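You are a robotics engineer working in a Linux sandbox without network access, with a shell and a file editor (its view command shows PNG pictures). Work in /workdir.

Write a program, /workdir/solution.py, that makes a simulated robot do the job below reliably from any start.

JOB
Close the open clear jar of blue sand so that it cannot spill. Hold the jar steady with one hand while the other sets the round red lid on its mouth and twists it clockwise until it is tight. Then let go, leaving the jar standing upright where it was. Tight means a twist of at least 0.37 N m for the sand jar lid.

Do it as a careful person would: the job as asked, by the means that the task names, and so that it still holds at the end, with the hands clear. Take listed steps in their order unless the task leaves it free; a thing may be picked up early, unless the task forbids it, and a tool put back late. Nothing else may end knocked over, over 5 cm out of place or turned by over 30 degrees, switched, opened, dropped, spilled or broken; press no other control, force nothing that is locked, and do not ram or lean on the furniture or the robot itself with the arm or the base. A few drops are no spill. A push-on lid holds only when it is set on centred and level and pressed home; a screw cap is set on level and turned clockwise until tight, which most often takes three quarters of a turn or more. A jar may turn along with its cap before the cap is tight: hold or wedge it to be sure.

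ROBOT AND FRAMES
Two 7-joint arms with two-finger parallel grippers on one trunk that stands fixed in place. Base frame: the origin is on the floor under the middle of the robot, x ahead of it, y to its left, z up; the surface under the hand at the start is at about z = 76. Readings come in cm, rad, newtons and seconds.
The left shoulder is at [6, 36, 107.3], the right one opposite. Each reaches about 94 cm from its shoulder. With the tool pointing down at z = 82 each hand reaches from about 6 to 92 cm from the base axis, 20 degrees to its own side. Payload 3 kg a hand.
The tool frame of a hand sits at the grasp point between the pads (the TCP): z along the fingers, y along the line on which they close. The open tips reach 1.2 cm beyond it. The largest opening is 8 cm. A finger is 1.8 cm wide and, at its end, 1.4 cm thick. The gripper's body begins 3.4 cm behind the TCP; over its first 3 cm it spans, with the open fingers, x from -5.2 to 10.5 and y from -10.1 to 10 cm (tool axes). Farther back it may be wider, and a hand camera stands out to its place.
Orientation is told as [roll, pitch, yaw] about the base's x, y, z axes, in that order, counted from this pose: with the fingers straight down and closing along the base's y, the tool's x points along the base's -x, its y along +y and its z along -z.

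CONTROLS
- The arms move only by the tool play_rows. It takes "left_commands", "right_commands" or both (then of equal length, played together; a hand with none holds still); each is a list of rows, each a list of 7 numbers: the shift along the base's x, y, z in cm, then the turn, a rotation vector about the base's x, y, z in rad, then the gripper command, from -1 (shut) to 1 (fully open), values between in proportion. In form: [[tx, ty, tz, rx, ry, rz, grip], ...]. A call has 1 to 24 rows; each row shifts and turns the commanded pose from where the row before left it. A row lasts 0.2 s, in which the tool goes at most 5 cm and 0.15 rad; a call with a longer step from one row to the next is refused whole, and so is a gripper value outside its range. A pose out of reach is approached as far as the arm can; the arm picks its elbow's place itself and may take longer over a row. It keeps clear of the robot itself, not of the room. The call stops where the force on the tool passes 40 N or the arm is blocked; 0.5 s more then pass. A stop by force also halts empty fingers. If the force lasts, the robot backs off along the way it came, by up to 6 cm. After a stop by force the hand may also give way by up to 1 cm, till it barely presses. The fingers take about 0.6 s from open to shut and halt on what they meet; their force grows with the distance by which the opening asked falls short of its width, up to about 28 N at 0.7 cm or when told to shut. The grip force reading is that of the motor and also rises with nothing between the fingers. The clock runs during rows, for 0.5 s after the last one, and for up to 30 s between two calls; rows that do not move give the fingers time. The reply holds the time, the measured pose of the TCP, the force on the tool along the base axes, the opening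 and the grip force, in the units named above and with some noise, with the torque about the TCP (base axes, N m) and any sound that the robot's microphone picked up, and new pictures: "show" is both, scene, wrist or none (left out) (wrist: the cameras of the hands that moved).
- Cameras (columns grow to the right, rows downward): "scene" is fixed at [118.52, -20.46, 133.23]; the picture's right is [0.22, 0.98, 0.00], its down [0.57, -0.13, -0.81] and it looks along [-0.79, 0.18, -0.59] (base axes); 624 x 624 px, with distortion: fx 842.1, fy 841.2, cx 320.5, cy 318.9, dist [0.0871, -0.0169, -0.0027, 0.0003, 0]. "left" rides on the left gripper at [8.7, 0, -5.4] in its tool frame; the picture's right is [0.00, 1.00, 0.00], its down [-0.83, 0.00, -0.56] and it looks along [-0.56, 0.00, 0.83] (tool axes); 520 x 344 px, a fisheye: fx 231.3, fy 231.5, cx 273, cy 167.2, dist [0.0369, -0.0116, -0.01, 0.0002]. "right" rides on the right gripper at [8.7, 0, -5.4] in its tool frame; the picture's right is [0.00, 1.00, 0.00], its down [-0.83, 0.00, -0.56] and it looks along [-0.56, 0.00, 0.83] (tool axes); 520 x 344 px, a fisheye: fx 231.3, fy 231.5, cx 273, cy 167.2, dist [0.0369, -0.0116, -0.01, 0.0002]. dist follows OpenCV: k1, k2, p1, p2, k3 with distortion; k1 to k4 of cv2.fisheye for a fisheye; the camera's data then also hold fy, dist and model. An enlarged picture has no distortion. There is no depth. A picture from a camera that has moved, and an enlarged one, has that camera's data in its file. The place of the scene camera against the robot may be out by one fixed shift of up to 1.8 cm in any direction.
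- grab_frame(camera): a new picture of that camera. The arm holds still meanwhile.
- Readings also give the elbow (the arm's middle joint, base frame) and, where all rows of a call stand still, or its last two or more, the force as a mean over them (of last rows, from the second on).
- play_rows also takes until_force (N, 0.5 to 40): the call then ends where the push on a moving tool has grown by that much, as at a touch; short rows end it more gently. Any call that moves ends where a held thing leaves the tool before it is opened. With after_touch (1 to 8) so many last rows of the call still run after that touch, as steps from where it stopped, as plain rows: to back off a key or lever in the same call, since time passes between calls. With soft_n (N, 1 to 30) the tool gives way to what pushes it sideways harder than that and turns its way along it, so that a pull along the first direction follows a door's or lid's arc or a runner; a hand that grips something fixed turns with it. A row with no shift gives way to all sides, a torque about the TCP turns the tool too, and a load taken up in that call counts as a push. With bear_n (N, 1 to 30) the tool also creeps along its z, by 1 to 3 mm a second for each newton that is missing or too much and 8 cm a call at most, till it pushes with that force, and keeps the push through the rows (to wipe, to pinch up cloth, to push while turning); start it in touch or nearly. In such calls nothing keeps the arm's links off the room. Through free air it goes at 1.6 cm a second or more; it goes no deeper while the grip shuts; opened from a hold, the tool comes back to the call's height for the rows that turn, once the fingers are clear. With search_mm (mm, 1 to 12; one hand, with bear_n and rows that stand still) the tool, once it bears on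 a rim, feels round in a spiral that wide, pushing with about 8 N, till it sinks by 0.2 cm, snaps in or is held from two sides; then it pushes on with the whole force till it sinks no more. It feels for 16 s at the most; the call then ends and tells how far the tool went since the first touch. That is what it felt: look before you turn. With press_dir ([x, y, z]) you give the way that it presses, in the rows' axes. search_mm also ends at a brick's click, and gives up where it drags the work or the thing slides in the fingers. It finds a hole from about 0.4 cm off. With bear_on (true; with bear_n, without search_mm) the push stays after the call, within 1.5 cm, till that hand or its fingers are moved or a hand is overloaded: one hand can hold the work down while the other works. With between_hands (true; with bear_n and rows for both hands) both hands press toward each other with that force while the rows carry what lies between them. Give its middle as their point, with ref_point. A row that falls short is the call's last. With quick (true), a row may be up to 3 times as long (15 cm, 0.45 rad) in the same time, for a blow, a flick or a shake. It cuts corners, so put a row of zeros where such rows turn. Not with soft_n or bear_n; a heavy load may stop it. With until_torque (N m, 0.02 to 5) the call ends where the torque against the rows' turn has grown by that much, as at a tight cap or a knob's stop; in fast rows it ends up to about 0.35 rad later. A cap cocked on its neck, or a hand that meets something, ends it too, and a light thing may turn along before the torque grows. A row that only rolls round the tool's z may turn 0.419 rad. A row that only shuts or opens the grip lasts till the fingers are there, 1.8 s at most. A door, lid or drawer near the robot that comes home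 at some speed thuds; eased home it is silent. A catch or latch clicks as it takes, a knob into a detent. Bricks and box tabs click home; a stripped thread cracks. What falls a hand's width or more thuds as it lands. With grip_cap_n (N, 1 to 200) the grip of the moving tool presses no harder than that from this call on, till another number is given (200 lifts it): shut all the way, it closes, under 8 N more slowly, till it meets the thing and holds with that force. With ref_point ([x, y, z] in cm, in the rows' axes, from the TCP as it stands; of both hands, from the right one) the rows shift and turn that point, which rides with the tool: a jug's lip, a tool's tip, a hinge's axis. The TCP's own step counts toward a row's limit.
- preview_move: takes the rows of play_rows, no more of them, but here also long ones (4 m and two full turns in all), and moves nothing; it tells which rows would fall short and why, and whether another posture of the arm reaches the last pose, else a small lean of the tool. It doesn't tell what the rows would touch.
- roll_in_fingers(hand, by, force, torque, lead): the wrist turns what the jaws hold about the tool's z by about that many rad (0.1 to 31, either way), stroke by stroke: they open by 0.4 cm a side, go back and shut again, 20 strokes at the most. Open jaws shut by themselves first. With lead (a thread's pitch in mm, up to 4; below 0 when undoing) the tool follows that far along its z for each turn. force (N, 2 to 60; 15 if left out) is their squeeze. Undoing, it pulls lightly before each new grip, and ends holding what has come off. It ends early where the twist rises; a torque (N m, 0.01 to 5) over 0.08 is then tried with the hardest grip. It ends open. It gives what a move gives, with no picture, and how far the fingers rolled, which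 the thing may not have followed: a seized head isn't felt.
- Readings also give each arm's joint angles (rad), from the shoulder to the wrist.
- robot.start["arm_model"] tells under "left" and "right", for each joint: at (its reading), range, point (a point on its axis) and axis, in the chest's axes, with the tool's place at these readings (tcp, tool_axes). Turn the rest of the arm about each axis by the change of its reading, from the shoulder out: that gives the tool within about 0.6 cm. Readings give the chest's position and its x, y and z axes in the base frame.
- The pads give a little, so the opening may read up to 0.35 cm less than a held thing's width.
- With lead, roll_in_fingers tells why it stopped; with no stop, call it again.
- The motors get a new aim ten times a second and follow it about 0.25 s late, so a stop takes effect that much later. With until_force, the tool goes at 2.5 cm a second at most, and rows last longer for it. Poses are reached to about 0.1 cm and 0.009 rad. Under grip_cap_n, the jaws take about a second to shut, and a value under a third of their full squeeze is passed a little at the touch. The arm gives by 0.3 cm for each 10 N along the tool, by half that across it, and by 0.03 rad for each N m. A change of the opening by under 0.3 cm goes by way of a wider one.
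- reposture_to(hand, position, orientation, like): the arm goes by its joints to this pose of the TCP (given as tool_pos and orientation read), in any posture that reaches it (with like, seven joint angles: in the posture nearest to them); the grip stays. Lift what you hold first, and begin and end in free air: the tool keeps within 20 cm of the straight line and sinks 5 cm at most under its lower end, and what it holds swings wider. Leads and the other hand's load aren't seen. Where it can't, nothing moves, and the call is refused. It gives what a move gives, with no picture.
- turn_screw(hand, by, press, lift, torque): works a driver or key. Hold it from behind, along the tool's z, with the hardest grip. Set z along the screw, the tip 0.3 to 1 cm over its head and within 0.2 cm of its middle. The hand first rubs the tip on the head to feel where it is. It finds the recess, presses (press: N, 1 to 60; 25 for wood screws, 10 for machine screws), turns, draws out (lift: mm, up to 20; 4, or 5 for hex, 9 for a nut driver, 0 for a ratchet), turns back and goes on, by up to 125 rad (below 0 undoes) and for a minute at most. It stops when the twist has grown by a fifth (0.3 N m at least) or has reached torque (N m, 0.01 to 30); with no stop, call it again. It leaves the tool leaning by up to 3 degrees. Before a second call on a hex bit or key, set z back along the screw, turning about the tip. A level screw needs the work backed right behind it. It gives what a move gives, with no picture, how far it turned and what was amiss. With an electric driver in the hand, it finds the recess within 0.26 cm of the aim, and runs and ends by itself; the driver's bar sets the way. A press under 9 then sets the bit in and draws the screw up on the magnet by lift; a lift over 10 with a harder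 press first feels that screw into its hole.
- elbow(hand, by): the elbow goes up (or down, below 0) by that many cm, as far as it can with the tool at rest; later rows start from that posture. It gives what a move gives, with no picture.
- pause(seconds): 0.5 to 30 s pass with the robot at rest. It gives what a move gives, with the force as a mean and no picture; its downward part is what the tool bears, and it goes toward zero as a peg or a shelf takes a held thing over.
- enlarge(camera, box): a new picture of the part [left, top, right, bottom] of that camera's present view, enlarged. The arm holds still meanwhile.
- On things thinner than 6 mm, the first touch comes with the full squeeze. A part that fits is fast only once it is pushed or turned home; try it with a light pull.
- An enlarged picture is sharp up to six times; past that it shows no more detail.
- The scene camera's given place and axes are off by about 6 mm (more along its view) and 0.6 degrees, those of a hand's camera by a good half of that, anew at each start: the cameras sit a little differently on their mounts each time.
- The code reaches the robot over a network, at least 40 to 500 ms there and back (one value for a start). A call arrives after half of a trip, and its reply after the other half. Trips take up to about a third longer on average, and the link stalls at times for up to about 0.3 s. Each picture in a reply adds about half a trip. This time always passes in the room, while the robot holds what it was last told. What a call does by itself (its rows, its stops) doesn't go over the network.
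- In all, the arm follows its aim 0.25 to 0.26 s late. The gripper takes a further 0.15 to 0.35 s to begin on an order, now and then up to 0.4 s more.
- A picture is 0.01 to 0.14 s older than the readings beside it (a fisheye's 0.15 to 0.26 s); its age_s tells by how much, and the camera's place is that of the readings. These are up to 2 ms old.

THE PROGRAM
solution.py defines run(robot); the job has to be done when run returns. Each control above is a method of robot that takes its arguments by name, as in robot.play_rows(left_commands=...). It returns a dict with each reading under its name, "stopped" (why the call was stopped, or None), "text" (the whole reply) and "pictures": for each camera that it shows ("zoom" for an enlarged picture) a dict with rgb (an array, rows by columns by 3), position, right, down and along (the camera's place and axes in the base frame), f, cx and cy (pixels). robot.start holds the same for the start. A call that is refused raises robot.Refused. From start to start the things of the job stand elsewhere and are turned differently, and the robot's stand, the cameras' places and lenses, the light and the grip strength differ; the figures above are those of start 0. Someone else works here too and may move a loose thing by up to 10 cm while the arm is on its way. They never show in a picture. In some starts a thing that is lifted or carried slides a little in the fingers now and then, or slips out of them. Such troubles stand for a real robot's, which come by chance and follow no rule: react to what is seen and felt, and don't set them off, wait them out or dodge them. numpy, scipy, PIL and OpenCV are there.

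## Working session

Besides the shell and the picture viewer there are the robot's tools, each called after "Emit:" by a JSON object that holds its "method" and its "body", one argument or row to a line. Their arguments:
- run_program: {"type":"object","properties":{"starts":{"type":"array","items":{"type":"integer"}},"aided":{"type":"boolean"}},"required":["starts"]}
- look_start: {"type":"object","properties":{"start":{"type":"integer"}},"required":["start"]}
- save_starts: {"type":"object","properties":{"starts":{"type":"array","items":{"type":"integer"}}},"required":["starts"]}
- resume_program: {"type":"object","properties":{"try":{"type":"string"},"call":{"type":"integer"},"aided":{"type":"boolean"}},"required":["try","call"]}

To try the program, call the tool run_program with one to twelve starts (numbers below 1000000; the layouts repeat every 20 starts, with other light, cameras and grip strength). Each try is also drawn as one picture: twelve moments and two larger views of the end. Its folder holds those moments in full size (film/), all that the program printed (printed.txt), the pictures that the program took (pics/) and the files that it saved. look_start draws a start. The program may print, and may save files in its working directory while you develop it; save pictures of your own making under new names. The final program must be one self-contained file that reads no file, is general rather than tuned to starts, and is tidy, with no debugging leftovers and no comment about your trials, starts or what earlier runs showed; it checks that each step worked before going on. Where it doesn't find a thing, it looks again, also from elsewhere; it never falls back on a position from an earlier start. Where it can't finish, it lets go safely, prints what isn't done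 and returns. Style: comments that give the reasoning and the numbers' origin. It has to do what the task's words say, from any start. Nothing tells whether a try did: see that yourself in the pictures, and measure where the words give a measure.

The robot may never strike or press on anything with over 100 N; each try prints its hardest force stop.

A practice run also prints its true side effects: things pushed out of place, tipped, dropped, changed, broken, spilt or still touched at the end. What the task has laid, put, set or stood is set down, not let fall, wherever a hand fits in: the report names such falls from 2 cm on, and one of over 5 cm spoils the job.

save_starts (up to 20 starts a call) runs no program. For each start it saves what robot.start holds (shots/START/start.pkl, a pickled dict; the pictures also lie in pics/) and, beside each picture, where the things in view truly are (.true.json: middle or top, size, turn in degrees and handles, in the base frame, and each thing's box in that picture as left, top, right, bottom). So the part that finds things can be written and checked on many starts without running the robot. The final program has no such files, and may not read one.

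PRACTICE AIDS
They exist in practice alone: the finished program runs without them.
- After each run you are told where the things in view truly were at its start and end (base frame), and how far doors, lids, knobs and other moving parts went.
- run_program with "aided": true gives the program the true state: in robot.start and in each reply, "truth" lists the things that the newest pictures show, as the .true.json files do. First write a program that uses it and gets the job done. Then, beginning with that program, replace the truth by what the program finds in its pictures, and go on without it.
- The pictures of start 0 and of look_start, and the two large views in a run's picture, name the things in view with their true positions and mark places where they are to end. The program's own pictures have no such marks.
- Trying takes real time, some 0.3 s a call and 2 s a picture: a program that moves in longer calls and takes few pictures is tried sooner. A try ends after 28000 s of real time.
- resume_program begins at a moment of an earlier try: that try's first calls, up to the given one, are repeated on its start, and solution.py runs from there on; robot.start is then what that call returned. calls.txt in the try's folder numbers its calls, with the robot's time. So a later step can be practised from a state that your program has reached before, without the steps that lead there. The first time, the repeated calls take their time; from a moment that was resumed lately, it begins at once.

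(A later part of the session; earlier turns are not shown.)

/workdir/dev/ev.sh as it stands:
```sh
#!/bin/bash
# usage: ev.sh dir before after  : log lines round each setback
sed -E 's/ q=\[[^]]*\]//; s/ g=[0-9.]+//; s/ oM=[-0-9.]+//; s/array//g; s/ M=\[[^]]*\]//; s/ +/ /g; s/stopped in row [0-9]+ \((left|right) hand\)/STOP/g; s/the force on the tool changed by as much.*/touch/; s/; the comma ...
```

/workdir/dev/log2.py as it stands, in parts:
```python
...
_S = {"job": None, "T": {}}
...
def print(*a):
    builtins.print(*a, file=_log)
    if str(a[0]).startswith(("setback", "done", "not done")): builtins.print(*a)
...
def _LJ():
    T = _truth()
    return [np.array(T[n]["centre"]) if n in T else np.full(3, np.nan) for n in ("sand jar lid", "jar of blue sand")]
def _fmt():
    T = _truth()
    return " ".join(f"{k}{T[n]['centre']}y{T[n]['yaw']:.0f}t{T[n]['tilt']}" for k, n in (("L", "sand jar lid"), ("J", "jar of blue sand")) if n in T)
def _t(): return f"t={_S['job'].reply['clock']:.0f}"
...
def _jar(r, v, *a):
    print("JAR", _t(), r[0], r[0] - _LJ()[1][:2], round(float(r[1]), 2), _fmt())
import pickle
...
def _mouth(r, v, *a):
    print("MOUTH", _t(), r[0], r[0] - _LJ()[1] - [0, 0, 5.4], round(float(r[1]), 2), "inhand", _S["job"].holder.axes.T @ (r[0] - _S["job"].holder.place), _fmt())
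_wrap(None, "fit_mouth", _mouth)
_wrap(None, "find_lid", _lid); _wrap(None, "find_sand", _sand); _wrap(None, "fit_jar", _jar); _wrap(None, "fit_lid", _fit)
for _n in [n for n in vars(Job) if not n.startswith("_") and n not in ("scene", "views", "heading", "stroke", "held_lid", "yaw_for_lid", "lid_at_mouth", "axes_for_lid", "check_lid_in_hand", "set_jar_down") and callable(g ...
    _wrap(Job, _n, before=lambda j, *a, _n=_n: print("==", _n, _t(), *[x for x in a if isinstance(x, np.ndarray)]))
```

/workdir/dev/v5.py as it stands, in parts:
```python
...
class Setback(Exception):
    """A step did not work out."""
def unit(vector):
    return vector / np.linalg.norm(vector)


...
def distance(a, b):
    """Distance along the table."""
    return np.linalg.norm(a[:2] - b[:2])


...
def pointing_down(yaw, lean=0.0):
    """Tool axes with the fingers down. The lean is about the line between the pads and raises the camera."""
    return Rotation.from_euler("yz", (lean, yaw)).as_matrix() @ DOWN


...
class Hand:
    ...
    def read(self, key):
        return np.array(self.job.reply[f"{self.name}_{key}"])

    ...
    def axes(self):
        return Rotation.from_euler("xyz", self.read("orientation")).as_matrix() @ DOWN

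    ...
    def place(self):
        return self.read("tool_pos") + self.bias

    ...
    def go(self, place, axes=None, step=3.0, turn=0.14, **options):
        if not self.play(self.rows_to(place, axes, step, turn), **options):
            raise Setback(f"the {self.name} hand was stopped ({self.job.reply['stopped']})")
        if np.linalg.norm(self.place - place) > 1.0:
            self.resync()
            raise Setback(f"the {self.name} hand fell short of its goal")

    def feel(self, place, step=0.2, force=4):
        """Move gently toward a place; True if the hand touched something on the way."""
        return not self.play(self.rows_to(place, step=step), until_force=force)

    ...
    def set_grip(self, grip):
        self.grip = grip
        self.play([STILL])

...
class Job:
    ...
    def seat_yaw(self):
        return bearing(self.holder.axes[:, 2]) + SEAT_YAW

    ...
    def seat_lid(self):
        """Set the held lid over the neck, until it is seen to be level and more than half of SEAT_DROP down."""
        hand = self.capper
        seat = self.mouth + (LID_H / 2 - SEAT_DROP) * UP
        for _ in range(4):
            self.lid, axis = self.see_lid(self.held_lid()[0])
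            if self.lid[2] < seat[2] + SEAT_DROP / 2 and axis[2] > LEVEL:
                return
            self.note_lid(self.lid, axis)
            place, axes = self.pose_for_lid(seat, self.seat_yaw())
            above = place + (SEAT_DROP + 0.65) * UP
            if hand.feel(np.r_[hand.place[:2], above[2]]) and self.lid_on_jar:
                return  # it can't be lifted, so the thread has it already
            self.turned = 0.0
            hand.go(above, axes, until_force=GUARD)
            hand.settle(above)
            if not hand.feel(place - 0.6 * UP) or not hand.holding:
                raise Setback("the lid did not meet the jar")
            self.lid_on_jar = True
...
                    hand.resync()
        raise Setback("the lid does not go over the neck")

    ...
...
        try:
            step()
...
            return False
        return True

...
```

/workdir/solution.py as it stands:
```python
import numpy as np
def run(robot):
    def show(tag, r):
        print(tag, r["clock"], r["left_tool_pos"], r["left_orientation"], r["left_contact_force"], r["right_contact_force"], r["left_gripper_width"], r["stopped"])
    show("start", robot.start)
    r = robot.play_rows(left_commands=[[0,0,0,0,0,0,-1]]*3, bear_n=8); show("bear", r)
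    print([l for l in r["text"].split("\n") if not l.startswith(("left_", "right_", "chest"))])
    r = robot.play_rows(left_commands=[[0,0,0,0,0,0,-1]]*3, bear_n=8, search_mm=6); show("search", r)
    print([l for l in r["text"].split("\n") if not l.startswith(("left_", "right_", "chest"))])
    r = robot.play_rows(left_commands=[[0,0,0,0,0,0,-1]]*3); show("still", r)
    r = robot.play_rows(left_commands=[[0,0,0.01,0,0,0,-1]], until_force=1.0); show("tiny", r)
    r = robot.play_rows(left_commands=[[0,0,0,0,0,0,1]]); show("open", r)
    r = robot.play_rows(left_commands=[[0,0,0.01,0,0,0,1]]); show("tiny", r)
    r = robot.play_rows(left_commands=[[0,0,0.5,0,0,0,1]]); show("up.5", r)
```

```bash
            # It drops in when within 0.2 cm of the middle. Failing that, a light push, and then a spiral, finds it.
            for search in ({}, {"search_mm": 6}):
                if hand.place[2] > place[2] + 0.3:
                    hand.play([STILL] * 3, bear_n=8, **search)
                    hand.resync()
        raise Setback("the lid does not go over the neck")

    def regrip_lid(self, pivot, yaw):
        """Open, swing back to the beginning of a stroke, see that the lid sits level by itself, and grip again."""
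        hand = self.capper
        hand.set_grip(1.0)
        hand.settle(pivot)
        hand.go(pivot, pointing_down(bearing(-hand.axes[:, 0]), LEAN), turn=0.1)
        hand.go(pivot, pointing_down(yaw, LEAN))
        if self.see_lid(pivot - LID_DEPTH * UP)[1][2] < LEVEL:
            raise Setback("the lid sits askew")
        hand.grasp("lid")

    def twist_lid(self):
        """Twist clockwise until tight, in steps that end at rest, where the wrists read the lasting torque."""
        hand = self.capper
        first, last = bearing(self.holder.axes[:, 2]) + np.array(STROKE)
        pivot, yaw = self.lid + LID_DEPTH * UP, last
        torque = strained = 0.0
        # Once the lid bears on the rim, the torque rises by about 1.3 N m per rad, so from 0.3 N m it takes 0.2 rad
        # to get tight. After twice that angle the pads must be creeping. No jar lid takes more than 10 rad in all.
        while torque < TIGHT and not (strained > 0.4 and torque > ENOUGH):
            if self.turned > 10 or strained > 0.6:
                raise Setback("the lid turns without getting tight")
            if yaw - last < 0.03:
                yaw = first
                self.regrip_lid(pivot, yaw)
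            # The free thread drags with under 0.1 N m. Above that the steps shrink, so as not to overshoot.
            angle = min(yaw - last, 0.225 if torque < 0.17 else 0.07 if torque < 0.42 else 0.03)
            yaw, pivot = yaw - angle, pivot - LEAD * angle * UP
            self.turned += angle
            strained += angle * (torque > 0.3)
            if not hand.play(hand.rows_to(pivot, pointing_down(yaw, LEAN), turn=0.08) + [STILL] * 2):
                raise Setback(f"the twist was stopped ({self.reply['stopped']})")
            # Yielding by the arm's own give (0.02 cm per N) keeps the hand on the thread's axis and lead.
            pivot = pivot + np.clip(0.02 * hand.read("mean force"), -0.1, 0.1)
            torque = (hand.read("moment")[2] - self.holder.read("moment")[2]) / 2  # equal and opposite
        hand.set_grip(1.0)
        self.lid, axis = self.see_lid(pivot - LID_DEPTH * UP)
        if self.turned < np.pi or axis[2] < LEVEL:  # a cap takes about three quarters of a turn
            raise Setback("the lid jammed before it was down")
        self.tightness = torque

    # The whole

    def close_jar(self):
        """Do whatever is still to be done."""
        self.survey()
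        if self.tightness is None:
            self.make_room()
            if not (self.lid_on_jar or self.capper.holding):
                self.pick_lid()
            self.hold_jar(self.holder, HOLD_Z)
            self.bring_jar_in_reach()
            if self.lid_on_jar:
                self.lid = np.r_[self.jar, self.lid[2]]
                self.grip_lid()
            else:
                self.bring_lid_over_mouth()
            self.seat_lid()
            self.twist_lid()
            self.leave_lid()
        self.return_jar()
        centre, axis = self.see_lid(np.r_[self.home, self.lid[2]])
        if distance(centre, self.home) > 1.5 or axis[2] < LEVEL:
            raise Setback("the closed jar does not stand upright at its place")
        self.keeper.wait_aside()

    def attempt(self, step):
        try:
            step()
        except (Setback, self.robot.Refused) as trouble:
            print("setback:", trouble)
            return False
        return True

    def clear_hands(self):
        """Take both hands aside. The capper goes first, so that the jar is held for as long as a hand is at the lid."""
        if self.keeper is self.holder:
            self.attempt(self.leave_lid)
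        self.attempt(self.leave_jar)
        self.attempt(self.keeper.wait_aside)
        self.keeper = self.holder

    def give_up(self):
        """Leave the lid and the jar standing safely, and tell what is missing."""
        self.attempt(self.put_lid_down)
        if self.home is not None and distance(self.jar, self.home) > 1.5:
            self.attempt(self.return_jar)
        self.clear_hands()
        if self.tightness is not None:
            print("not done: the lid is tight, but the jar was not seen to stand upright at its place")
        else:
            print("not done: the lid is", "on the jar but not known to be tight" if self.lid_on_jar else "not on the jar")


def run(robot):
    job = Job(robot)
    for _ in range(ATTEMPTS):
        if job.attempt(job.close_jar):
            print(f"done: the lid is tight at {job.tightness:.2f} N m and the jar stands where it was")
            return
        job.clear_hands()
    job.give_up()
E
awk 'length>120{print FILENAME": "FNR": "length}' dev/v5.py; python3 -c "
import sys; sys.path.insert(0,'dev'); import v5, numpy as np
S=v5.SHOULDERS['left']
for d in (7.6,8.5,9,9.5,10,10.8,12):
    print(d,[round(float(v5.plan_pick(np.array([70,5,76.7]),np.array([70,5])+d*np.array([np.cos(a),np.sin(a)]),S)[1]),1) for a in np.arange(-3,3.2,0.4)])
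for d in (10,12,14,16):
    print('far',d,[round(float(v5.plan_pick(np.array([80,5,76.7]),np.array([80,5])+d*np.array([np.cos(a),np.sin(a)]),S)[1]),1) for a in np.arange(-3,3.2,0.4)])
"; python3 -m pyflakes dev/v5.py 2>&1 | head
```

```text
dev/v5.py: 841: 122
7.6 [-1.0, -1.0, -1.1, -0.9, -1.0, -1.0, -1.0, -1.0, -0.9, -1.0, -1.0, -0.9, -1.0, -1.0, -1.0, -0.9]
8.5 [-0.5, -0.3, -0.3, -0.2, -0.3, -0.3, -0.2, -0.3, -0.2, -0.2, -0.3, -0.2, -0.3, -0.3, -0.4, -0.4]
9 [0.1, 0.3, 0.1, 0.2, 0.2, 0.1, 0.2, 0.1, 0.2, 0.2, 0.2, 0.2, 0.1, 0.1, -0.1, -0.0]
9.5 [0.6, 0.7, 0.6, 0.6, 0.6, 0.5, 0.7, 0.6, 0.7, 0.6, 0.6, 0.6, 0.6, 0.4, 0.3, 0.4]
10 [1.0, 1.1, 1.1, 1.0, 1.1, 1.0, 1.1, 1.0, 1.1, 1.0, 1.1, 1.0, 1.1, 0.7, 0.7, 1.0]
10.8 [1.8, 1.7, 1.8, 1.7, 1.8, 1.8, 1.8, 1.8, 1.8, 1.8, 1.9, 1.7, 1.8, 1.2, 1.3, 1.8]
12 [3.0, 2.9, 2.9, 2.9, 2.8, 2.9, 2.8, 3.0, 2.8, 2.9, 2.8, 2.9, 2.9, 1.9, 2.1, 2.9]
far 10 [-3.0, -1.6, -2.5, -3.8, -3.8, -2.8, 0.4, -0.3, -3.8, -1.1, 0.6, -2.1, -3.8, -3.8, -3.0, -1.8]
far 12 [-1.0, -0.3, -0.9, -2.9, -2.1, -1.9, 1.8, 0.7, -3.0, -0.2, 1.8, -1.1, -2.1, -2.6, -1.5, -0.2]
far 14 [1.0, 1.5, 0.8, -1.1, -0.1, -0.2, 3.3, 1.8, -1.0, 0.9, 3.1, 0.3, -0.1, -0.7, 0.1, 1.6]
far 16 [3.0, 3.0, 2.4, 0.8, 1.9, 1.7, 3.8, 3.2, 1.0, 2.4, 4.4, 2.1, 1.9, 1.2, 1.6, 3.4]
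python3.13: No module named pyflakes
```

```bash
cd /workdir && python3 - <<'E'
s=open('dev/v5.py').read()
s=s.replace('''            if hand.feel(np.r_[hand.place[:2], above[2]]) and self.lid_on_jar:
                return  # it can't be lifted, so the thread has it already
''','''            if hand.feel(np.r_[hand.place[:2], above[2]], force=14):  # more than the 8 N that it may still bear
                return  # it can't be lifted, so the thread has it already
''')
s=s.replace('''        self.attempt(self.put_lid_down)
        if self.home is not None and distance(self.jar, self.home) > 1.5:
''','''        if self.attempt(self.put_lid_down) and self.home is not None and distance(self.jar, self.home) > 1.5:
''')
s=s.replace('''        else:
            print("not done: the lid is", "on the jar but not known to be tight" if self.lid_on_jar else "not on the jar")
''','''        elif self.lid_on_jar:
            print("not done: the lid lies on the jar but is not known to be tight")
        else:
            print("not done: the lid is not on the jar")
''')
open('dev/v5.py','w').write(s)
l=open('dev/log2.py').read()
l=l.replace('''print("JAR", _t(), r[0], r[0] - _LJ()[1][:2], round(float(r[1]), 2), _fmt())''','''print("JAR", _t(), r, r - _LJ()[1][:2], _fmt())''')
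l=l.replace('''print("MOUTH", _t(), r[0], r[0] - _LJ()[1] - [0, 0, 5.4], round(float(r[1]), 2), "inhand", _S["job"].holder.axes.T @ (r[0] - _S["job"].holder.place), _fmt())''','''print("MOUTH", _t(), r, r - _LJ()[1] - [0, 0, 5.4], "inhand", _S["job"].keeper.axes.T @ (r - _S["job"].keeper.place), _fmt())''')
l=l.replace('"lid_at_mouth", "axes_for_lid"','"see_lid", "seat_yaw", "note_lid", "pose_for_lid", "attempt"')
open('dev/log3.py','w').write(l)
E
cat > dev/faults.py <<'E'

# ======== dev-only fault injection ========
_JARS = {0:(77,-5.4),1:(71.4,-15.4),2:(77.1,-14.9),3:(68.5,-13),4:(74.1,-23),5:(61,-10),6:(75.7,-7.1),7:(72.8,-22.2),8:(82.3,2.8),9:(80.6,-25.9),10:(80.2,6.5),11:(80.6,-15.6),12:(81.8,10.2),13:(70.8,-22.8),14:(76.4,-8.7),15:(56.7,-5),16:(73.1,-16.8),17:(83.6,-2.5),18:(86.3,-4.2),19:(70.8,-12.5)}
_run = run
def run(robot):
    t = robot.start["truth"]; t = t["things"] if isinstance(t, dict) else t
    J = np.array([x for x in t if x["name"] == "jar of blue sand"][0]["centre"][:2])
    layout = min(_JARS, key=lambda k: np.linalg.norm(J - _JARS[k]))
    fault = FAULTS.get(layout, ("none",))
    print("FAULT", layout, fault); builtins.print("fault", fault)
    G = globals(); once = []
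    if fault[0] == "lean": G["PICK_REACH"] = 60
    if fault[0] == "farjar": G["SIDE_REACH"] = fault[1]
    if fault[0] == "cramped":
        pp = plan_pick
        G["plan_pick"] = lambda *a: (pp(*a)[0], pp(*a)[1] - fault[1])
    if fault[0] == "drop":
        f = Job.bring_lid_over_mouth
        def g(self):
            if not once:
                once.append(1); h = self.capper
                d = unit(h.place[:2] - self.jar)
                h.go(np.r_[self.jar + fault[1] * d, fault[2]], pointing_down(self.seat_yaw()))
                h.set_grip(1.0); h.set_grip(-1.0)
            f(self)
        Job.bring_lid_over_mouth = g
    if fault[0] == "moved":
        f = Job.survey
        def g(self):
            f(self)
            if not once:
                once.append(1); self.lid = self.lid + np.r_[fault[1], 0]
        Job.survey = g
        f2 = Job.hold_jar
        def g2(self, *a):
            if len(once) == 1:
                once.append(1); self.jar = self.jar + fault[2]
            f2(self, *a)
        Job.hold_jar = g2
    if fault[0] == "giveup":
        G["ATTEMPTS"] = 2
        def g(self): raise Setback("injected")
        Job.seat_lid = g
    if fault[0] == "mouth":
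        fm = fit_mouth
        G["fit_mouth"] = lambda *a: fm(*a) + np.r_[fault[1], 0]
    if fault[0] == "jardrop":
        f = Job.carry_jar
        def g(self, spot):
            once.append(1)
            if len(once) in fault[1]:
                h = self.keeper
                h.go(np.r_[h.place[:2], self.hold_z + 0.6], step=0.2)
                h.go(h.place + np.r_[0.4 * (spot - self.jar), 0], step=1.0)
                h.set_grip(1.0)
                raise Setback("injected jar drop")
            f(self, spot)
        Job.carry_jar = g
    _run(robot)
E
cat > dev/f1.py <<'E'
FAULTS = {3: ("lean",), 10: ("cramped", 1.2), 12: ("farjar", 85), 4: ("drop", 4.5, 92), 6: ("drop", 8, 92), 7: ("drop", 1.5, 90),
          14: ("moved", (-6, 7), (7, 6)), 16: ("giveup",), 19: ("mouth", (0.3, -0.3)), 13: ("jardrop", (1, 3)), 8: ("moved", (7, -6), (-7, -6))}
E
cat dev/v5.py dev/log3.py dev/f1.py dev/faults.py > solution.py; python3 -c "import ast;ast.parse(open('solution.py').read())"; awk 'length>120{print FILENAME": "FNR": "length}' dev/v5.py
```

```text
(no output)
```

Emit:
{"method": "run_program", "body": {
  "starts": [43,44,46,47,48,50,52,53,54,56,59,49],
  "aided": true
}}

```text
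start 43: the program ran to its end; ended at 467 s after 265 calls; force stops 0; side effects: none; picture: runs/018_start43/film.png
truly, at the start (base frame, cm): sand jar lid middle [65.0, 5.0, 76.7], turned -90.0 degrees; jar of blue sand middle [68.5, -13.0, 81.4], turned -180.0 degrees; green mat middle [74.8, 28.6, 76.1], its own corners [[82.3, 13.5, 76.1], [81.4, 43.5, 76.1], [80.8, 43.8, 76.3], [81.8, 13.8, 76.3]], 52% lying open
truly, at the end (base frame, cm): sand jar lid middle [68.6, -13.0, 86.4], turned 130.0 degrees; jar of blue sand middle [68.6, -13.0, 81.4], turned -179.0 degrees; green mat middle [74.8, 28.6, 76.1], its own corners [[82.3, 13.5, 76.1], [81.4, 43.5, 76.1], [80.8, 43.8, 76.3], [81.8, 13.8, 76.3]], 52% lying open; small usb plug middle [59.6, 57.7, 76.3], turned -30.0 degrees; usb lead middle [70.3, 63.3, 76.2]
fault ('lean',)
setback: the left hand was stopped (stopped in row 12 (left hand): the held thing left the tool; the commanded pose is now the measured one)
setback: the left hand was stopped (stopped in row 14 (left hand): the held thing left the tool; the commanded pose is now the measured one)
setback: the left hand was stopped (stopped in row 12 (left hand): the held thing left the tool; the commanded pose is now the measured one)
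setback: the left hand was stopped (stopped in row 1 (left hand): the force on the tool changed by as much as was asked; the commanded pose now lies on the row's line, as far along as the tool got)
setback: the left hand was stopped (stopped in row 13 (left hand): the held thing left the tool; the commanded pose is now the measured one)
setback: a finger landed on the lid
done: the lid is tight at 0.61 N m and the jar stands where it was

start 44: the program ran to its end; ended at 1055 s after 385 calls; force stops 0; side effects: none; picture: runs/018_start44/film.png
truly, at the start (base frame, cm): sand jar lid middle [70.0, 5.0, 76.7], turned -90.0 degrees; jar of blue sand middle [74.1, -23.0, 81.4], turned 10.0 degrees; green mat middle [79.8, 28.6, 76.1], its own corners [[87.3, 13.5, 76.1], [86.4, 43.5, 76.1], [85.8, 43.8, 76.3], [86.8, 13.8, 76.3]], 52% lying open; top stock drawer middle [69.0, -32.0, 61.4], slid to 0.0 (shut 0.0, open 47.5)
truly, at the end (base frame, cm): sand jar lid middle [74.7, -23.1, 87.5], turned 68.0 degrees; jar of blue sand middle [74.3, -23.1, 81.4], turned 13.0 degrees; green mat middle [79.8, 28.6, 76.1], its own corners [[87.3, 13.5, 76.1], [86.4, 43.5, 76.1], [85.8, 43.8, 76.3], [86.8, 13.8, 76.3]], 52% lying open; small usb plug middle [64.6, 57.7, 76.3], turned -30.0 degrees; top stock drawer middle [69.0, -32.0, 61.4], slid to 0.0 (shut 0.0, open 47.5); usb lead middle [75.3, 63.3, 76.2]
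truly, parts that move: top stock drawer slides from 0 (shut) to 475 (open) mm: 0 at the start, 0 to 0 on the way, 0 at the end
fault ('drop', 4.5, 92)
setback: the lid has left the fingers
setback: the lid does not go over the neck
setback: the lid does not go over the neck
setback: the lid does not go over the neck
setback: the lid does not go over the neck
setback: the lid does not go over the neck
not done: the lid lies on the jar but is not known to be tight

start 46: the program ran to its end; ended at 356 s after 186 calls; force stops 0; side effects: none; picture: runs/018_start46/film.png
truly, at the start (base frame, cm): sand jar lid middle [65.0, 5.0, 76.7], turned -90.0 degrees; jar of blue sand middle [75.7, -7.1, 81.4], turned 33.0 degrees; green mat middle [74.8, 28.6, 76.1], its own corners [[82.3, 13.5, 76.1], [81.4, 43.5, 76.1], [80.8, 43.8, 76.3], [81.8, 13.8, 76.3]], 52% lying open
truly, at the end (base frame, cm): sand jar lid middle [75.7, -6.8, 86.5], turned 103.0 degrees; jar of blue sand middle [75.7, -6.8, 81.4], turned 30.0 degrees; green mat middle [74.8, 28.6, 76.1], its own corners [[82.3, 13.5, 76.1], [81.4, 43.5, 76.1], [80.8, 43.8, 76.3], [81.8, 13.8, 76.3]], 52% lying open; small usb plug middle [59.6, 57.7, 76.3], turned -30.0 degrees; usb lead middle [70.3, 63.3, 76.2]
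fault ('drop', 8, 92)
setback: the lid has left the fingers
done: the lid is tight at 0.56 N m and the jar stands where it was

start 47: the program ran to its end; ended at 297 s after 175 calls; force stops 0; side effects: none; picture: runs/018_start47/film.png
truly, at the start (base frame, cm): sand jar lid middle [65.0, 0.0, 76.7], turned -90.0 degrees; jar of blue sand middle [72.8, -22.2, 81.4], turned -42.0 degrees; green mat middle [74.8, 23.6, 76.1], its own corners [[82.3, 8.5, 76.1], [81.4, 38.5, 76.1], [80.8, 38.8, 76.3], [81.8, 8.8, 76.3]], 52% lying open; top stock drawer middle [64.0, -37.0, 61.4], slid to 0.0 (shut 0.0, open 47.5)
truly, at the end (base frame, cm): sand jar lid middle [72.8, -22.2, 86.4], turned 10.0 degrees; jar of blue sand middle [72.8, -22.2, 81.4], turned -40.0 degrees; green mat middle [74.8, 23.6, 76.1], its own corners [[82.3, 8.5, 76.1], [81.4, 38.5, 76.1], [80.8, 38.8, 76.3], [81.8, 8.8, 76.3]], 52% lying open; small usb plug middle [59.6, 52.7, 76.3], turned -30.0 degrees; usb lead middle [70.3, 58.3, 76.2]
truly, parts that move: top stock drawer slides from 0 (shut) to 475 (open) mm: 0 at the start, 0 to 0 on the way, 0 at the end
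fault ('drop', 1.5, 90)
setback: the left hand was stopped (stopped in row 8 (left hand): the held thing left the tool; the commanded pose is now the measured one)
setback: the left hand was stopped (stopped in row 7 (left hand): the held thing left the tool; the commanded pose is now the measured one)
done: the lid is tight at 0.60 N m and the jar stands where it was

start 48: the program ran to its end; ended at 282 s after 146 calls; force stops 0; side effects: none; picture: runs/018_start48/film.png
truly, at the start (base frame, cm): sand jar lid middle [70.0, 5.0, 76.7], turned -90.0 degrees; jar of blue sand middle [82.3, 2.8, 81.4], turned -13.0 degrees; top stock drawer middle [69.0, -32.0, 61.4], slid to 0.0 (shut 0.0, open 47.5)
truly, at the end (base frame, cm): sand jar lid middle [82.2, 2.8, 86.4], turned 39.0 degrees; jar of blue sand middle [82.2, 2.8, 81.4], turned -14.0 degrees; green mat middle [79.8, 28.6, 76.1], its own corners [[87.3, 13.5, 76.1], [86.4, 43.5, 76.1], [85.8, 43.8, 76.3], [86.8, 13.8, 76.3]], 52% lying open; small usb plug middle [64.6, 57.7, 76.3], turned -30.0 degrees; top stock drawer middle [69.0, -32.0, 61.4], slid to 0.0 (shut 0.0, open 47.5); usb lead middle [75.3, 63.3, 76.2]
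truly, parts that move: top stock drawer slides from 0 (shut) to 475 (open) mm: 0 at the start, 0 to 0 on the way, 0 at the end
fault ('moved', (7, -6), (-7, -6))
done: the lid is tight at 0.59 N m and the jar stands where it was

start 50: the program ran to its end; ended at 220 s after 140 calls; force stops 0; side effects: none; picture: runs/018_start50/film.png
truly, at the start (base frame, cm): sand jar lid middle [70.0, 10.0, 76.7], turned -90.0 degrees; jar of blue sand middle [80.2, 6.5, 81.4], turned 13.0 degrees; green mat middle [79.8, 33.6, 76.1], its own corners [[87.3, 18.5, 76.1], [86.4, 48.5, 76.1], [85.8, 48.8, 76.3], [86.8, 18.8, 76.3]], 52% lying open; top stock drawer middle [69.0, -27.0, 61.4], slid to 0.0 (shut 0.0, open 47.5)
truly, at the end (base frame, cm): sand jar lid middle [80.3, 6.7, 86.4], turned 52.0 degrees; jar of blue sand middle [80.3, 6.7, 81.4], turned 12.0 degrees; green mat middle [79.8, 33.6, 76.1], its own corners [[87.3, 18.5, 76.1], [86.4, 48.5, 76.1], [85.8, 48.8, 76.3], [86.8, 18.8, 76.3]], 52% lying open; top stock drawer middle [69.0, -27.0, 61.4], slid to 0.0 (shut 0.0, open 47.5); small usb plug middle [64.6, 62.7, 76.3], turned -30.0 degrees
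truly, parts that move: top stock drawer slides from 0 (shut) to 475 (open) mm: 0 at the start, 0 to 0 on the way, 0 at the end
fault ('cramped', 1.2)
done: the lid is tight at 0.60 N m and the jar stands where it was

start 52: the program ran to its end; ended at 254 s after 157 calls; force stops 0; side effects: none; picture: runs/018_start52/film.png
truly, at the start (base frame, cm): sand jar lid middle [70.0, 10.0, 76.7], turned -90.0 degrees; jar of blue sand middle [81.8, 10.2, 81.4], turned -134.0 degrees; top stock drawer middle [69.0, -27.0, 61.4], slid to 0.0 (shut 0.0, open 47.5); green mat middle [79.8, 33.6, 76.1], its own corners [[87.3, 18.5, 76.1], [86.4, 48.5, 76.1], [85.8, 48.8, 76.3], [86.8, 18.8, 76.3]], 52% lying open
truly, at the end (base frame, cm): sand jar lid middle [81.9, 10.4, 86.5], turned 53.0 degrees; jar of blue sand middle [81.9, 10.4, 81.4], turned -130.0 degrees; green mat middle [79.8, 33.6, 76.1], its own corners [[87.3, 18.5, 76.1], [86.4, 48.5, 76.1], [85.8, 48.8, 76.3], [86.8, 18.8, 76.3]], 52% lying open; top stock drawer middle [69.0, -27.0, 61.4], slid to 0.0 (shut 0.0, open 47.5)
truly, parts that move: top stock drawer slides from 0 (shut) to 475 (open) mm: 0 at the start, 0 to 0 on the way, 0 at the end
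fault ('farjar', 85)
done: the lid is tight at 0.57 N m and the jar stands where it was

start 53: the program ran to its end; ended at 369 s after 207 calls; force stops 0; side effects: none; picture: runs/018_start53/film.png
truly, at the start (base frame, cm): sand jar lid middle [70.0, 5.0, 76.7], turned -90.0 degrees; jar of blue sand middle [70.8, -22.8, 81.4], turned 140.0 degrees; green mat middle [79.8, 28.6, 76.1], its own corners [[87.3, 13.5, 76.1], [86.4, 43.5, 76.1], [85.8, 43.8, 76.3], [86.8, 13.8, 76.3]], 52% lying open
truly, at the end (base frame, cm): sand jar lid middle [70.7, -22.7, 86.4], turned 15.0 degrees; jar of blue sand middle [70.7, -22.7, 81.4], turned 142.0 degrees; green mat middle [79.8, 28.6, 76.1], its own corners [[87.3, 13.5, 76.1], [86.4, 43.5, 76.1], [85.8, 43.8, 76.3], [86.8, 13.8, 76.3]], 52% lying open; small usb plug middle [64.6, 57.7, 76.3], turned -30.0 degrees; top stock drawer middle [69.0, -32.0, 61.4], slid to 0.0 (shut 0.0, open 47.5); usb lead middle [75.3, 63.3, 76.2]
truly, parts that move: top stock drawer slides from 0 (shut) to 475 (open) mm: 0 at the start, 0 to 0 on the way, 0 at the end
fault ('jardrop', (1, 3))
setback: the left hand was stopped (stopped in row 8 (left hand): the held thing left the tool; the commanded pose is now the measured one)
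setback: injected jar drop
setback: injected jar drop
setback: the lid is not to be seen at the jar's mouth
done: the lid is tight at 0.58 N m and the jar stands where it was

start 54: the program ran to its end; ended at 199 s after 120 calls; force stops 0; side effects: none; picture: runs/018_start54/film.png
truly, at the start (base frame, cm): sand jar lid middle [65.0, 0.0, 76.7], turned -90.0 degrees; jar of blue sand middle [76.4, -8.7, 81.4], turned -173.0 degrees; green mat middle [74.8, 23.6, 76.1], its own corners [[82.3, 8.5, 76.1], [81.4, 38.5, 76.1], [80.8, 38.8, 76.3], [81.8, 8.8, 76.3]], 52% lying open; small usb plug middle [59.6, 52.7, 76.3], turned -30.0 degrees
truly, at the end (base frame, cm): sand jar lid middle [76.4, -8.5, 86.5], turned 24.0 degrees; jar of blue sand middle [76.4, -8.5, 81.4], turned -174.0 degrees; green mat middle [74.8, 23.6, 76.1], its own corners [[82.3, 8.5, 76.1], [81.4, 38.5, 76.1], [80.8, 38.8, 76.3], [81.8, 8.8, 76.3]], 52% lying open; small usb plug middle [59.6, 52.7, 76.3], turned -30.0 degrees; usb lead middle [70.3, 58.3, 76.2]
fault ('moved', (-6, 7), (7, 6))
done: the lid is tight at 0.56 N m and the jar stands where it was

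start 56: the program ran to its end; ended at 193 s after 98 calls; force stops 0; side effects: none; picture: runs/018_start56/film.png
truly, at the start (base frame, cm): sand jar lid middle [65.0, 5.0, 76.7], turned -90.0 degrees; jar of blue sand middle [73.1, -16.8, 81.4], turned 41.0 degrees; green mat middle [74.8, 28.6, 76.1], its own corners [[82.3, 13.5, 76.1], [81.4, 43.5, 76.1], [80.8, 43.8, 76.3], [81.8, 13.8, 76.3]], 52% lying open
truly, at the end (base frame, cm): sand jar lid middle [58.9, 27.9, 76.7], turned -78.0 degrees; jar of blue sand middle [73.4, -16.3, 81.4], turned 49.0 degrees; green mat middle [74.8, 28.6, 76.1], its own corners [[82.3, 13.5, 76.1], [81.4, 43.5, 76.1], [80.8, 43.8, 76.3], [81.8, 13.8, 76.3]], 52% lying open; small usb plug middle [59.6, 57.7, 76.3], turned -30.0 degrees; usb lead middle [70.3, 63.3, 76.2]
fault ('giveup',)
setback: injected
setback: injected
not done: the lid is not on the jar

start 59: the program ran to its end; ended at 211 s after 119 calls; force stops 0; side effects: none; picture: runs/018_start59/film.png
truly, at the start (base frame, cm): sand jar lid middle [65.0, 5.0, 76.7], turned -90.0 degrees; jar of blue sand middle [70.8, -12.5, 81.4], turned -123.0 degrees; green mat middle [74.8, 28.6, 76.1], its own corners [[82.3, 13.5, 76.1], [81.4, 43.5, 76.1], [80.8, 43.8, 76.3], [81.8, 13.8, 76.3]], 52% lying open
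truly, at the end (base frame, cm): sand jar lid middle [71.0, -12.5, 86.5], turned 34.0 degrees; jar of blue sand middle [71.0, -12.5, 81.4], turned -125.0 degrees; green mat middle [74.8, 28.6, 76.1], its own corners [[82.3, 13.5, 76.1], [81.4, 43.5, 76.1], [80.8, 43.8, 76.3], [81.8, 13.8, 76.3]], 52% lying open; small usb plug middle [59.6, 57.7, 76.3], turned -30.0 degrees; usb lead middle [70.3, 63.3, 76.2]
fault ('mouth', (0.3, -0.3))
done: the lid is tight at 0.56 N m and the jar stands where it was

start 49: the program ran to its end; ended at 205 s after 120 calls; force stops 0; side effects: none; picture: runs/018_start49/film.png
truly, at the start (base frame, cm): sand jar lid middle [65.0, 5.0, 76.7], turned -90.0 degrees; jar of blue sand middle [80.6, -25.9, 81.4], turned 154.0 degrees; green mat middle [74.8, 28.6, 76.1], its own corners [[82.3, 13.5, 76.1], [81.4, 43.5, 76.1], [80.8, 43.8, 76.3], [81.8, 13.8, 76.3]], 52% lying open
truly, at the end (base frame, cm): sand jar lid middle [80.4, -26.2, 86.4], turned 21.0 degrees; jar of blue sand middle [80.4, -26.2, 81.4], turned 154.0 degrees; green mat middle [74.8, 28.6, 76.1], its own corners [[82.3, 13.5, 76.1], [81.4, 43.5, 76.1], [80.8, 43.8, 76.3], [81.8, 13.8, 76.3]], 52% lying open; small usb plug middle [59.6, 57.7, 76.3], turned -30.0 degrees; usb lead middle [70.3, 63.3, 76.2]
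fault ('none',)
done: the lid is tight at 0.65 N m and the jar stands where it was
```

```bash
cd /workdir && bash dev/ev.sh runs/018_start43 7 2 | cut -c1-150 | head -80
```

```text
 . t=68.9 r p=[65.84 -9. 81.57] F=[ 0.21 -0.14 -0.06] w=7.39 
 . t=69.7 r p=[65.84 -9. 81.57] F=[-0.06 -0.4 -0.16] w=7.39 
MOUTH t=70 [66.24 -8.33 86.83] [0.04 0.17 0.02] inhand [ 5.27 -0.06 0.56] L[58.6, 28.0, 91.0]y72t20 J[66.2, -8.5, 81.4]y-176t0
== bring_lid_over_mouth t=70
 . t=70.8 l p=[58.63 28.06 92.06] F=[-0.17 0.28 0.18] w=7.36 
FIT t=71 [58.75 27.99 90.95] err [ 0.15 -0.01 -0.05] inhand [-0.07 -0.01 1.08] tilt [-21.09 0.69] w 7.36 L[58.6, 28.0, 91.0]y72t20 J[66.2, -8.5, 81.4]
 . t=73.8 l p=[64.26 -0.29 92.01] F=[-0.5 -2.3 -0.5] w=0.0 STOP: the held thing left the tool
setback: the left hand was stopped (STOP: the held thing left the tool
== clear_hands t=74
== leave_lid t=74
--
 . t=111.2 l p=[61.02 10.6 77.6 ] F=[ 0.1 -0.3 -0.7] w=7.97 
 . t=112.9 l p=[61.02 10.6 77.6 ] F=[0.06 0.06 0.01] w=7.31 
 . t=113.7 l p=[61.02 10.6 77.6 ] F=[ 0.06 -0.02 0.07] w=7.31 
FIT t=114 [61.05 10.64 76.64] err [-0.35 -0.06 -0.06] inhand [-0.24 -0.05 0.91] tilt [-2.65 -0.35] w 7.31 L[61.4, 10.7, 76.7]y92t0 J[66.2, -8.5, 81.4]
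 . t=115.2 l p=[60.97 10.58 79.54] F=[ 0. -0.3 -0.4] w=7.31 
 . t=117.2 l p=[60.85 10.62 92. ] F=[ 0. -0.6 -0.8] w=7.31 
 . t=120.6 l p=[59.61 21.61 92.07] F=[-1.1 -0.1 0.2] w=0.0 STOP: the held thing left the tool
setback: the left hand was stopped (STOP: the held thing left the tool
== clear_hands t=121
== leave_lid t=121
--
 . t=176.8 r p=[65.82 -8.95 81.62] F=[0.05 0.08 0.35] w=7.4 
MOUTH t=177 [66.24 -8.29 86.8 ] [ 0.04 0.11 -0. ] inhand [ 5.19 -0.11 0.53] L[58.5, 28.0, 91.2]y168t0 J[66.2, -8.4, 81.4]y-176t0
== bring_jar_in_reach t=177
== bring_lid_over_mouth t=177
 . t=177.8 l p=[58.52 27.96 91.94] F=[-0.15 -0.05 -0.65] w=7.39 
FIT t=178 [58.6 27.92 91.21] err [ 0.1 -0.08 0.01] inhand [-0.04 -0.01 0.72] tilt [0.12 0.09] w 7.39 L[58.5, 28.0, 91.2]y168t0 J[66.2, -8.4, 81.4]y-17
 . t=180.8 l p=[64.33 -0.26 91.89] F=[ 0.8 -1.7 -1.2] w=0.0 STOP: the held thing left the tool
setback: the left hand was stopped (STOP: the held thing left the tool
== clear_hands t=181
== leave_lid t=181
--
MOUTH t=254 [66.23 -8.38 86.83] [0.03 0.12 0.02] inhand [ 5.32 -0.08 0.5 ] L[58.6, 28.2, 91.0]y0t20 J[66.2, -8.5, 81.4]y-176t0
== bring_jar_in_reach t=254
== bring_lid_over_mouth t=254
 . t=255.4 l p=[58.59 28.17 92.03] F=[ 0. 0.23 -0.59] w=7.27 
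FIT t=255 [58.7 28.11 90.92] err [ 0.1 -0.09 -0.08] inhand [-0.07 -0.03 1.08] tilt [-21.01 0.8 ] w 7.27 L[58.6, 28.2, 91.0]y0t20 J[66.2, -8.5, 81.4]y-
 . t=258.7 l p=[65.94 -8.27 92.04] F=[ 0.2 -0.1 1.2] w=7.22 
 . t=260.4 l p=[65.96 -8.3 90.36] F=[-0.4 1. -1.2] w=7.22 STOP: touch
setback: the left hand was stopped (STOP: touch
== clear_hands t=260
== leave_lid t=260
 . t=261.2 l p=[65.95 -8.26 92.04] F=[-0.5 -0.8 -0.3] w=7.21 
 . t=264.9 l p=[58.64 28.14 91.99] F=[0.7 0. 0.1] w=0.0 STOP: the held thing left the tool
setback: the left hand was stopped (STOP: the held thing left the tool
== leave_jar t=265
 . t=266.1 r p=[65.85 -9.02 81.5 ] F=[-0.17 0.26 0.05] w=7.99 
--
 . t=285.8 l p=[60.3 19.82 84.3 ] F=[ 0.18 -0.16 0.03] w=0.0 
LID t=286 (([60.38, 19.87, 76.71]), ([-0.02, -0.03, 0.01])) L[60.4, 19.9, 76.7]y11t0 J[66.2, -8.5, 81.4]y-176t0
 . t=288.2 l p=[60.3 19.89 79.97] F=[-0.7 0.5 -0.4] w=0.0 
 . t=289.0 l p=[60.29 19.88 79.98] F=[ 0.23 -0.11 0.21] w=0.0 
FIT t=289 [60.48 19.91 76.63] err [ 0.08 0.01 -0.07] inhand [-0.13 0.05 3.36] tilt [-0.14 0.45] w 0.0 L[60.4, 19.9, 76.7]y11t0 J[66.2, -8.5, 81.4]y-17
 . t=290.1 l p=[60.39 20. 79.9 ] F=[-1.1 0.3 0. ] w=0.0 
 . t=292.0 l p=[60.42 19.97 78.63] F=[-0.9 0.4 0.5] w=0.0 STOP: touch
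setback: a finger landed on the lid
== clear_hands t=292
== leave_lid t=292
```

View /workdir/runs/018_start44/film.png

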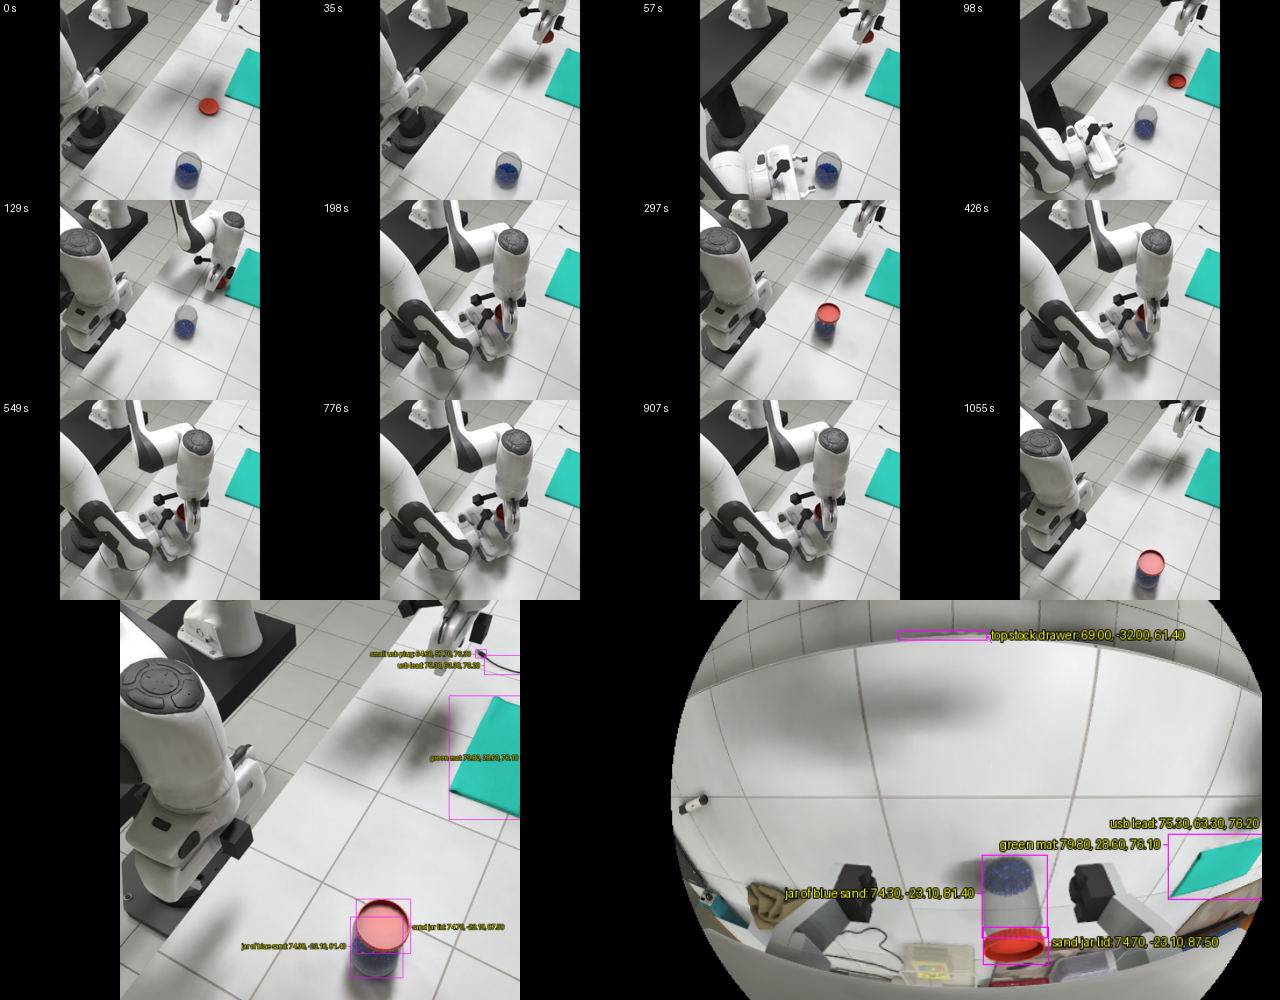

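```bash
cd /workdir && bash dev/ev.sh runs/018_start53 6 0 | cut -c1-150 | tail -9; echo ----; bash dev/ev.sh runs/018_start47 2 0 | cut -c1-150; echo ---; grep -E "^(==|FIT|LID)" runs/018_start44/log.txt | sed -n 17,40p | cut -c1-190; ls runs/018_start44/pics | sed -n 25,60p | tr '\n' ' '; echo; ls runs/018_start53/pics | tail -22 | tr '\n' ' '; for s in 46 50 52 59; do echo $s $(grep "^== " runs/018_start$s/log.txt | cut -d' ' -f2 | uniq | tr '\n' ' '); done; grep -A14 "== seat_lid" runs/018_start59/log.txt | cut -c1-110
```

```text
setback: injected jar drop
--
 . t=307.4 r p=[ 70.74 -22.7 83.4 ] F=[-0.05 0.2 0.01] w=8.0 
 . t=308.5 r p=[ 70.85 -22.81 83.26] F=[ 1.1 -1. 0.3] w=8.0 
== leave_jar t=308
 . t=311.4 r p=[ 62.96 -30.38 83.32] F=[-0.1 -0.2 -0.7] w=8.0 
 . t=312.3 r p=[ 62.96 -30.36 83.29] F=[ 0.4 -0.04 0.12] w=8.0 
FIT t=312 None L[71.2, -22.3, 86.4]y14t0 J[71.2, -22.3, 81.4]y141t0
setback: the lid is not to be seen at the jar's mouth
----
MOUTH t=68 [66.35 -8.69 86.83] [0.15 0.11 0.02] inhand [ 5.23 -0. 0.68] L[59.1, 27.9, 91.3]y-92t0 J[66.2, -8.8, 81.4]y-29t0
 . t=70.7 l p=[62.38 10.53 91.07] F=[ 0.5 -2.4 -0.8] w=0.0 STOP: the held thing left the tool
setback: the left hand was stopped (STOP: the held thing left the tool
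--
 . t=108.6 l p=[60.09 22.61 79.38] F=[ 0.4 -0.7 -0.3] w=7.3 
 . t=110.7 l p=[60. 22.63 89.59] F=[ 0. -0.1 2.1] w=0.02 STOP: the held thing left the tool
setback: the left hand was stopped (STOP: the held thing left the tool
---
== carry_jar t=65 [66.35 -8.23]
== grip_jar t=76
== bring_lid_over_mouth t=86
== clear_hands t=86
== leave_lid t=86
== leave_jar t=93
== close_jar t=105
== survey t=105
LID t=106 (array([67.98, 18.31, 76.71]), array([ 0.08, -0.19,  0.01])) L[67.9, 18.5, 76.7]y56t180 J[66.3, -8.2, 81.4]y25t0
== make_room t=106
== pick_lid t=106
== grip_lid t=106
== hover_over_lid t=106
LID t=109 (array([68.01, 18.41, 76.71]), array([ 0.11, -0.09,  0.01])) L[67.9, 18.5, 76.7]y56t180 J[66.3, -8.2, 81.4]y25t0
LID t=116 (array([67.93, 18.44, 76.71]), array([ 0.03, -0.06,  0.01])) L[67.9, 18.5, 76.7]y56t180 J[66.3, -8.2, 81.4]y25t0
FIT t=120 [67.93 18.5  76.76] err [0.03 0.   0.06] inhand [0.27 0.   2.98] tilt [-0.58  0.35] w 8.01 L[67.9, 18.5, 76.7]y56t180 J[66.3, -8.2, 81.4]y25t0
FIT t=129 [67.91 18.56 76.8 ] err [ 0.01 -0.04  0.1 ] inhand [-0.01  0.01  0.67] tilt [-0.98  0.49] w 7.34 L[67.9, 18.6, 76.7]y56t180 J[66.3, -8.2, 81.4]y25t0
FIT t=136 [64.   28.14 91.32] err [-0.    0.04  0.02] inhand [-0.01  0.01  0.69] tilt [-0.81 -0.23] w 7.34 L[64.0, 28.1, 91.3]y57t180 J[66.3, -8.2, 81.4]y25t0
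== hold_jar t=136
== approach_jar t=136
== grip_jar t=162
== bring_jar_in_reach t=166
== bring_lid_over_mouth t=166
FIT t=167 [64.   28.13 91.32] err [-0.    0.03  0.02] inhand [-0.01  0.01  0.69] tilt [-0.81 -0.23] w 7.34 L[64.0, 28.1, 91.3]y57t180 J[66.3, -8.3, 81.4]y25t0
034_right.json 034_right.png 041_right.json 041_right.png 050_right.json 050_right.png 065_left.json 065_left.png 067_left.json 067_left.png 070_left.json 070_left.png 072_left.json 072_left.png 078_left.json 078_left.png 083_left.json 083_left.png 086_right.json 086_right.png 089_right.json 089_right.png 091_right.json 091_right.png 094_right.json 094_right.png 100_right.json 100_right.png 101_left.json 101_left.png 104_right.json 104_right.png 113_right.json 113_right.png 121_right.json 121_right.png 
197_right.json 197_right.png 199_right.json 199_right.png 205_right.json 205_right.png 213_right.json 213_right.png 218_left.json 218_left.png 219_right.json 219_right.png 224_right.json 224_right.png 226_right.json 226_right.png 228_right.json 228_right.png 230_right.json 230_right.png 242_right.json 242_right.png 46 close_jar survey make_room pick_lid grip_lid hover_over_lid hold_jar approach_jar grip_jar bring_jar_in_reach carry_jar grip_jar bring_lid_over_mouth clear_hands leave_lid leave_jar close_jar survey make_room put_lid_down hold_jar approach_jar grip_jar carry_jar leave_jar pick_lid grip_lid hover_over_lid hold_jar approach_jar grip_jar bring_jar_in_reach carry_jar grip_jar bring_lid_over_mouth seat_lid twist_lid regrip_lid leave_lid return_jar carry_jar leave_jar
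50 close_jar survey make_room put_lid_down hold_jar approach_jar grip_jar carry_jar leave_jar pick_lid grip_lid hover_over_lid hold_jar approach_jar grip_jar bring_jar_in_reach carry_jar grip_jar bring_lid_over_mouth seat_lid twist_lid regrip_lid leave_lid return_jar carry_jar leave_jar
52 close_jar survey make_room put_lid_down hold_jar approach_jar grip_jar carry_jar leave_jar pick_lid grip_lid hover_over_lid hold_jar approach_jar grip_jar bring_jar_in_reach carry_jar grip_jar bring_lid_over_mouth seat_lid twist_lid regrip_lid leave_lid return_jar clear_hands leave_lid leave_jar hold_jar approach_jar grip_jar carry_jar leave_jar
59 close_jar survey make_room pick_lid grip_lid hover_over_lid hold_jar approach_jar grip_jar bring_jar_in_reach carry_jar grip_jar bring_lid_over_mouth seat_lid twist_lid regrip_lid leave_lid return_jar carry_jar leave_jar
== seat_lid t=76
  . t=76.6 r p=[66.28 -7.51 81.6 ] F=[-0.16 -0.21  0.01] M=[ 0.04 -0.01  0.  ] oM=-0.03 w=7.48 g=34.0 q=[0.1  
FIT t=77 [67.19 -7.39 88.35] err [ 0.09 -0.09  0.15] inhand [ 0.05 -0.14  0.52] tilt [-0.92 -0.77] w 7.4 L[67.
  . t=77.7 l p=[67.17 -7.23 88.72] F=[-0.1 -0.5  0.1] M=[0.01 0.01 0.01] oM=0.02 w=7.4 g=34.5 q=[ 0.57  0.84  
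  . t=78.7 l p=[67.09 -7.12 88.69] F=[ 0.7 -0.4 -0.9] M=[ 0.   -0.01 -0.02] oM=-0.01 w=7.4 g=34.1 q=[ 0.57  0.
  . t=79.6 l p=[66.95 -7.03 88.79] F=[-0.3 -1.1  0.2] M=[-0.01 -0.01  0.02] oM=-0.05 w=7.4 g=34.1 q=[ 0.57  0.
  . t=81.5 l p=[67.12 -7.08 88.15] F=[-0.4 -0.5  0.3] M=[ 0.    0.02 -0.01] oM=-0.02 w=7.4 g=34.0 q=[ 0.57  0.
  . t=82.9 l p=[67.12 -7.09 88.13] F=[-0.32 -0.05  6.18] M=[ 0.06  0.16 -0.03] oM=0.03 w=7.4 g=34.1 q=[ 0.57  
  . t=93.2 l p=[66.79 -6.7  87.41] F=[-0.47  0.16  7.5 ] M=[ 0.   -0.01 -0.03] oM=0.02 w=7.4 g=33.2 q=[ 0.58  
  . t=94.1 r p=[66.31 -7.46 81.59] F=[-0.16  0.14 -0.04] M=[ 0.    0.03 -0.01] oM=0.01 w=7.47 g=33.8 q=[0.1  0
FIT t=94 [66.81 -6.84 86.81] err [ 0.01 -0.14  0.01] inhand [ 0.06 -0.1   0.59] tilt [-0.39 -0.89] w 7.4 L[66.
== twist_lid t=94
== regrip_lid t=94 [66.81 -6.84 87.51]
  . t=95.6 l p=[66.78 -6.7  87.41] F=[ 0.02 -0.1   0.09] M=[ 0.02 -0.01 -0.06] oM=-0.01 w=8.01 g=0.0 q=[ 0.58 
  . t=96.6 l p=[66.85 -6.87 87.59] F=[ 0.8 -0.9  0.1] M=[ 0.02  0.   -0.02] oM=0.0 w=8.01 g=0.0 q=[ 0.58  0.83
```

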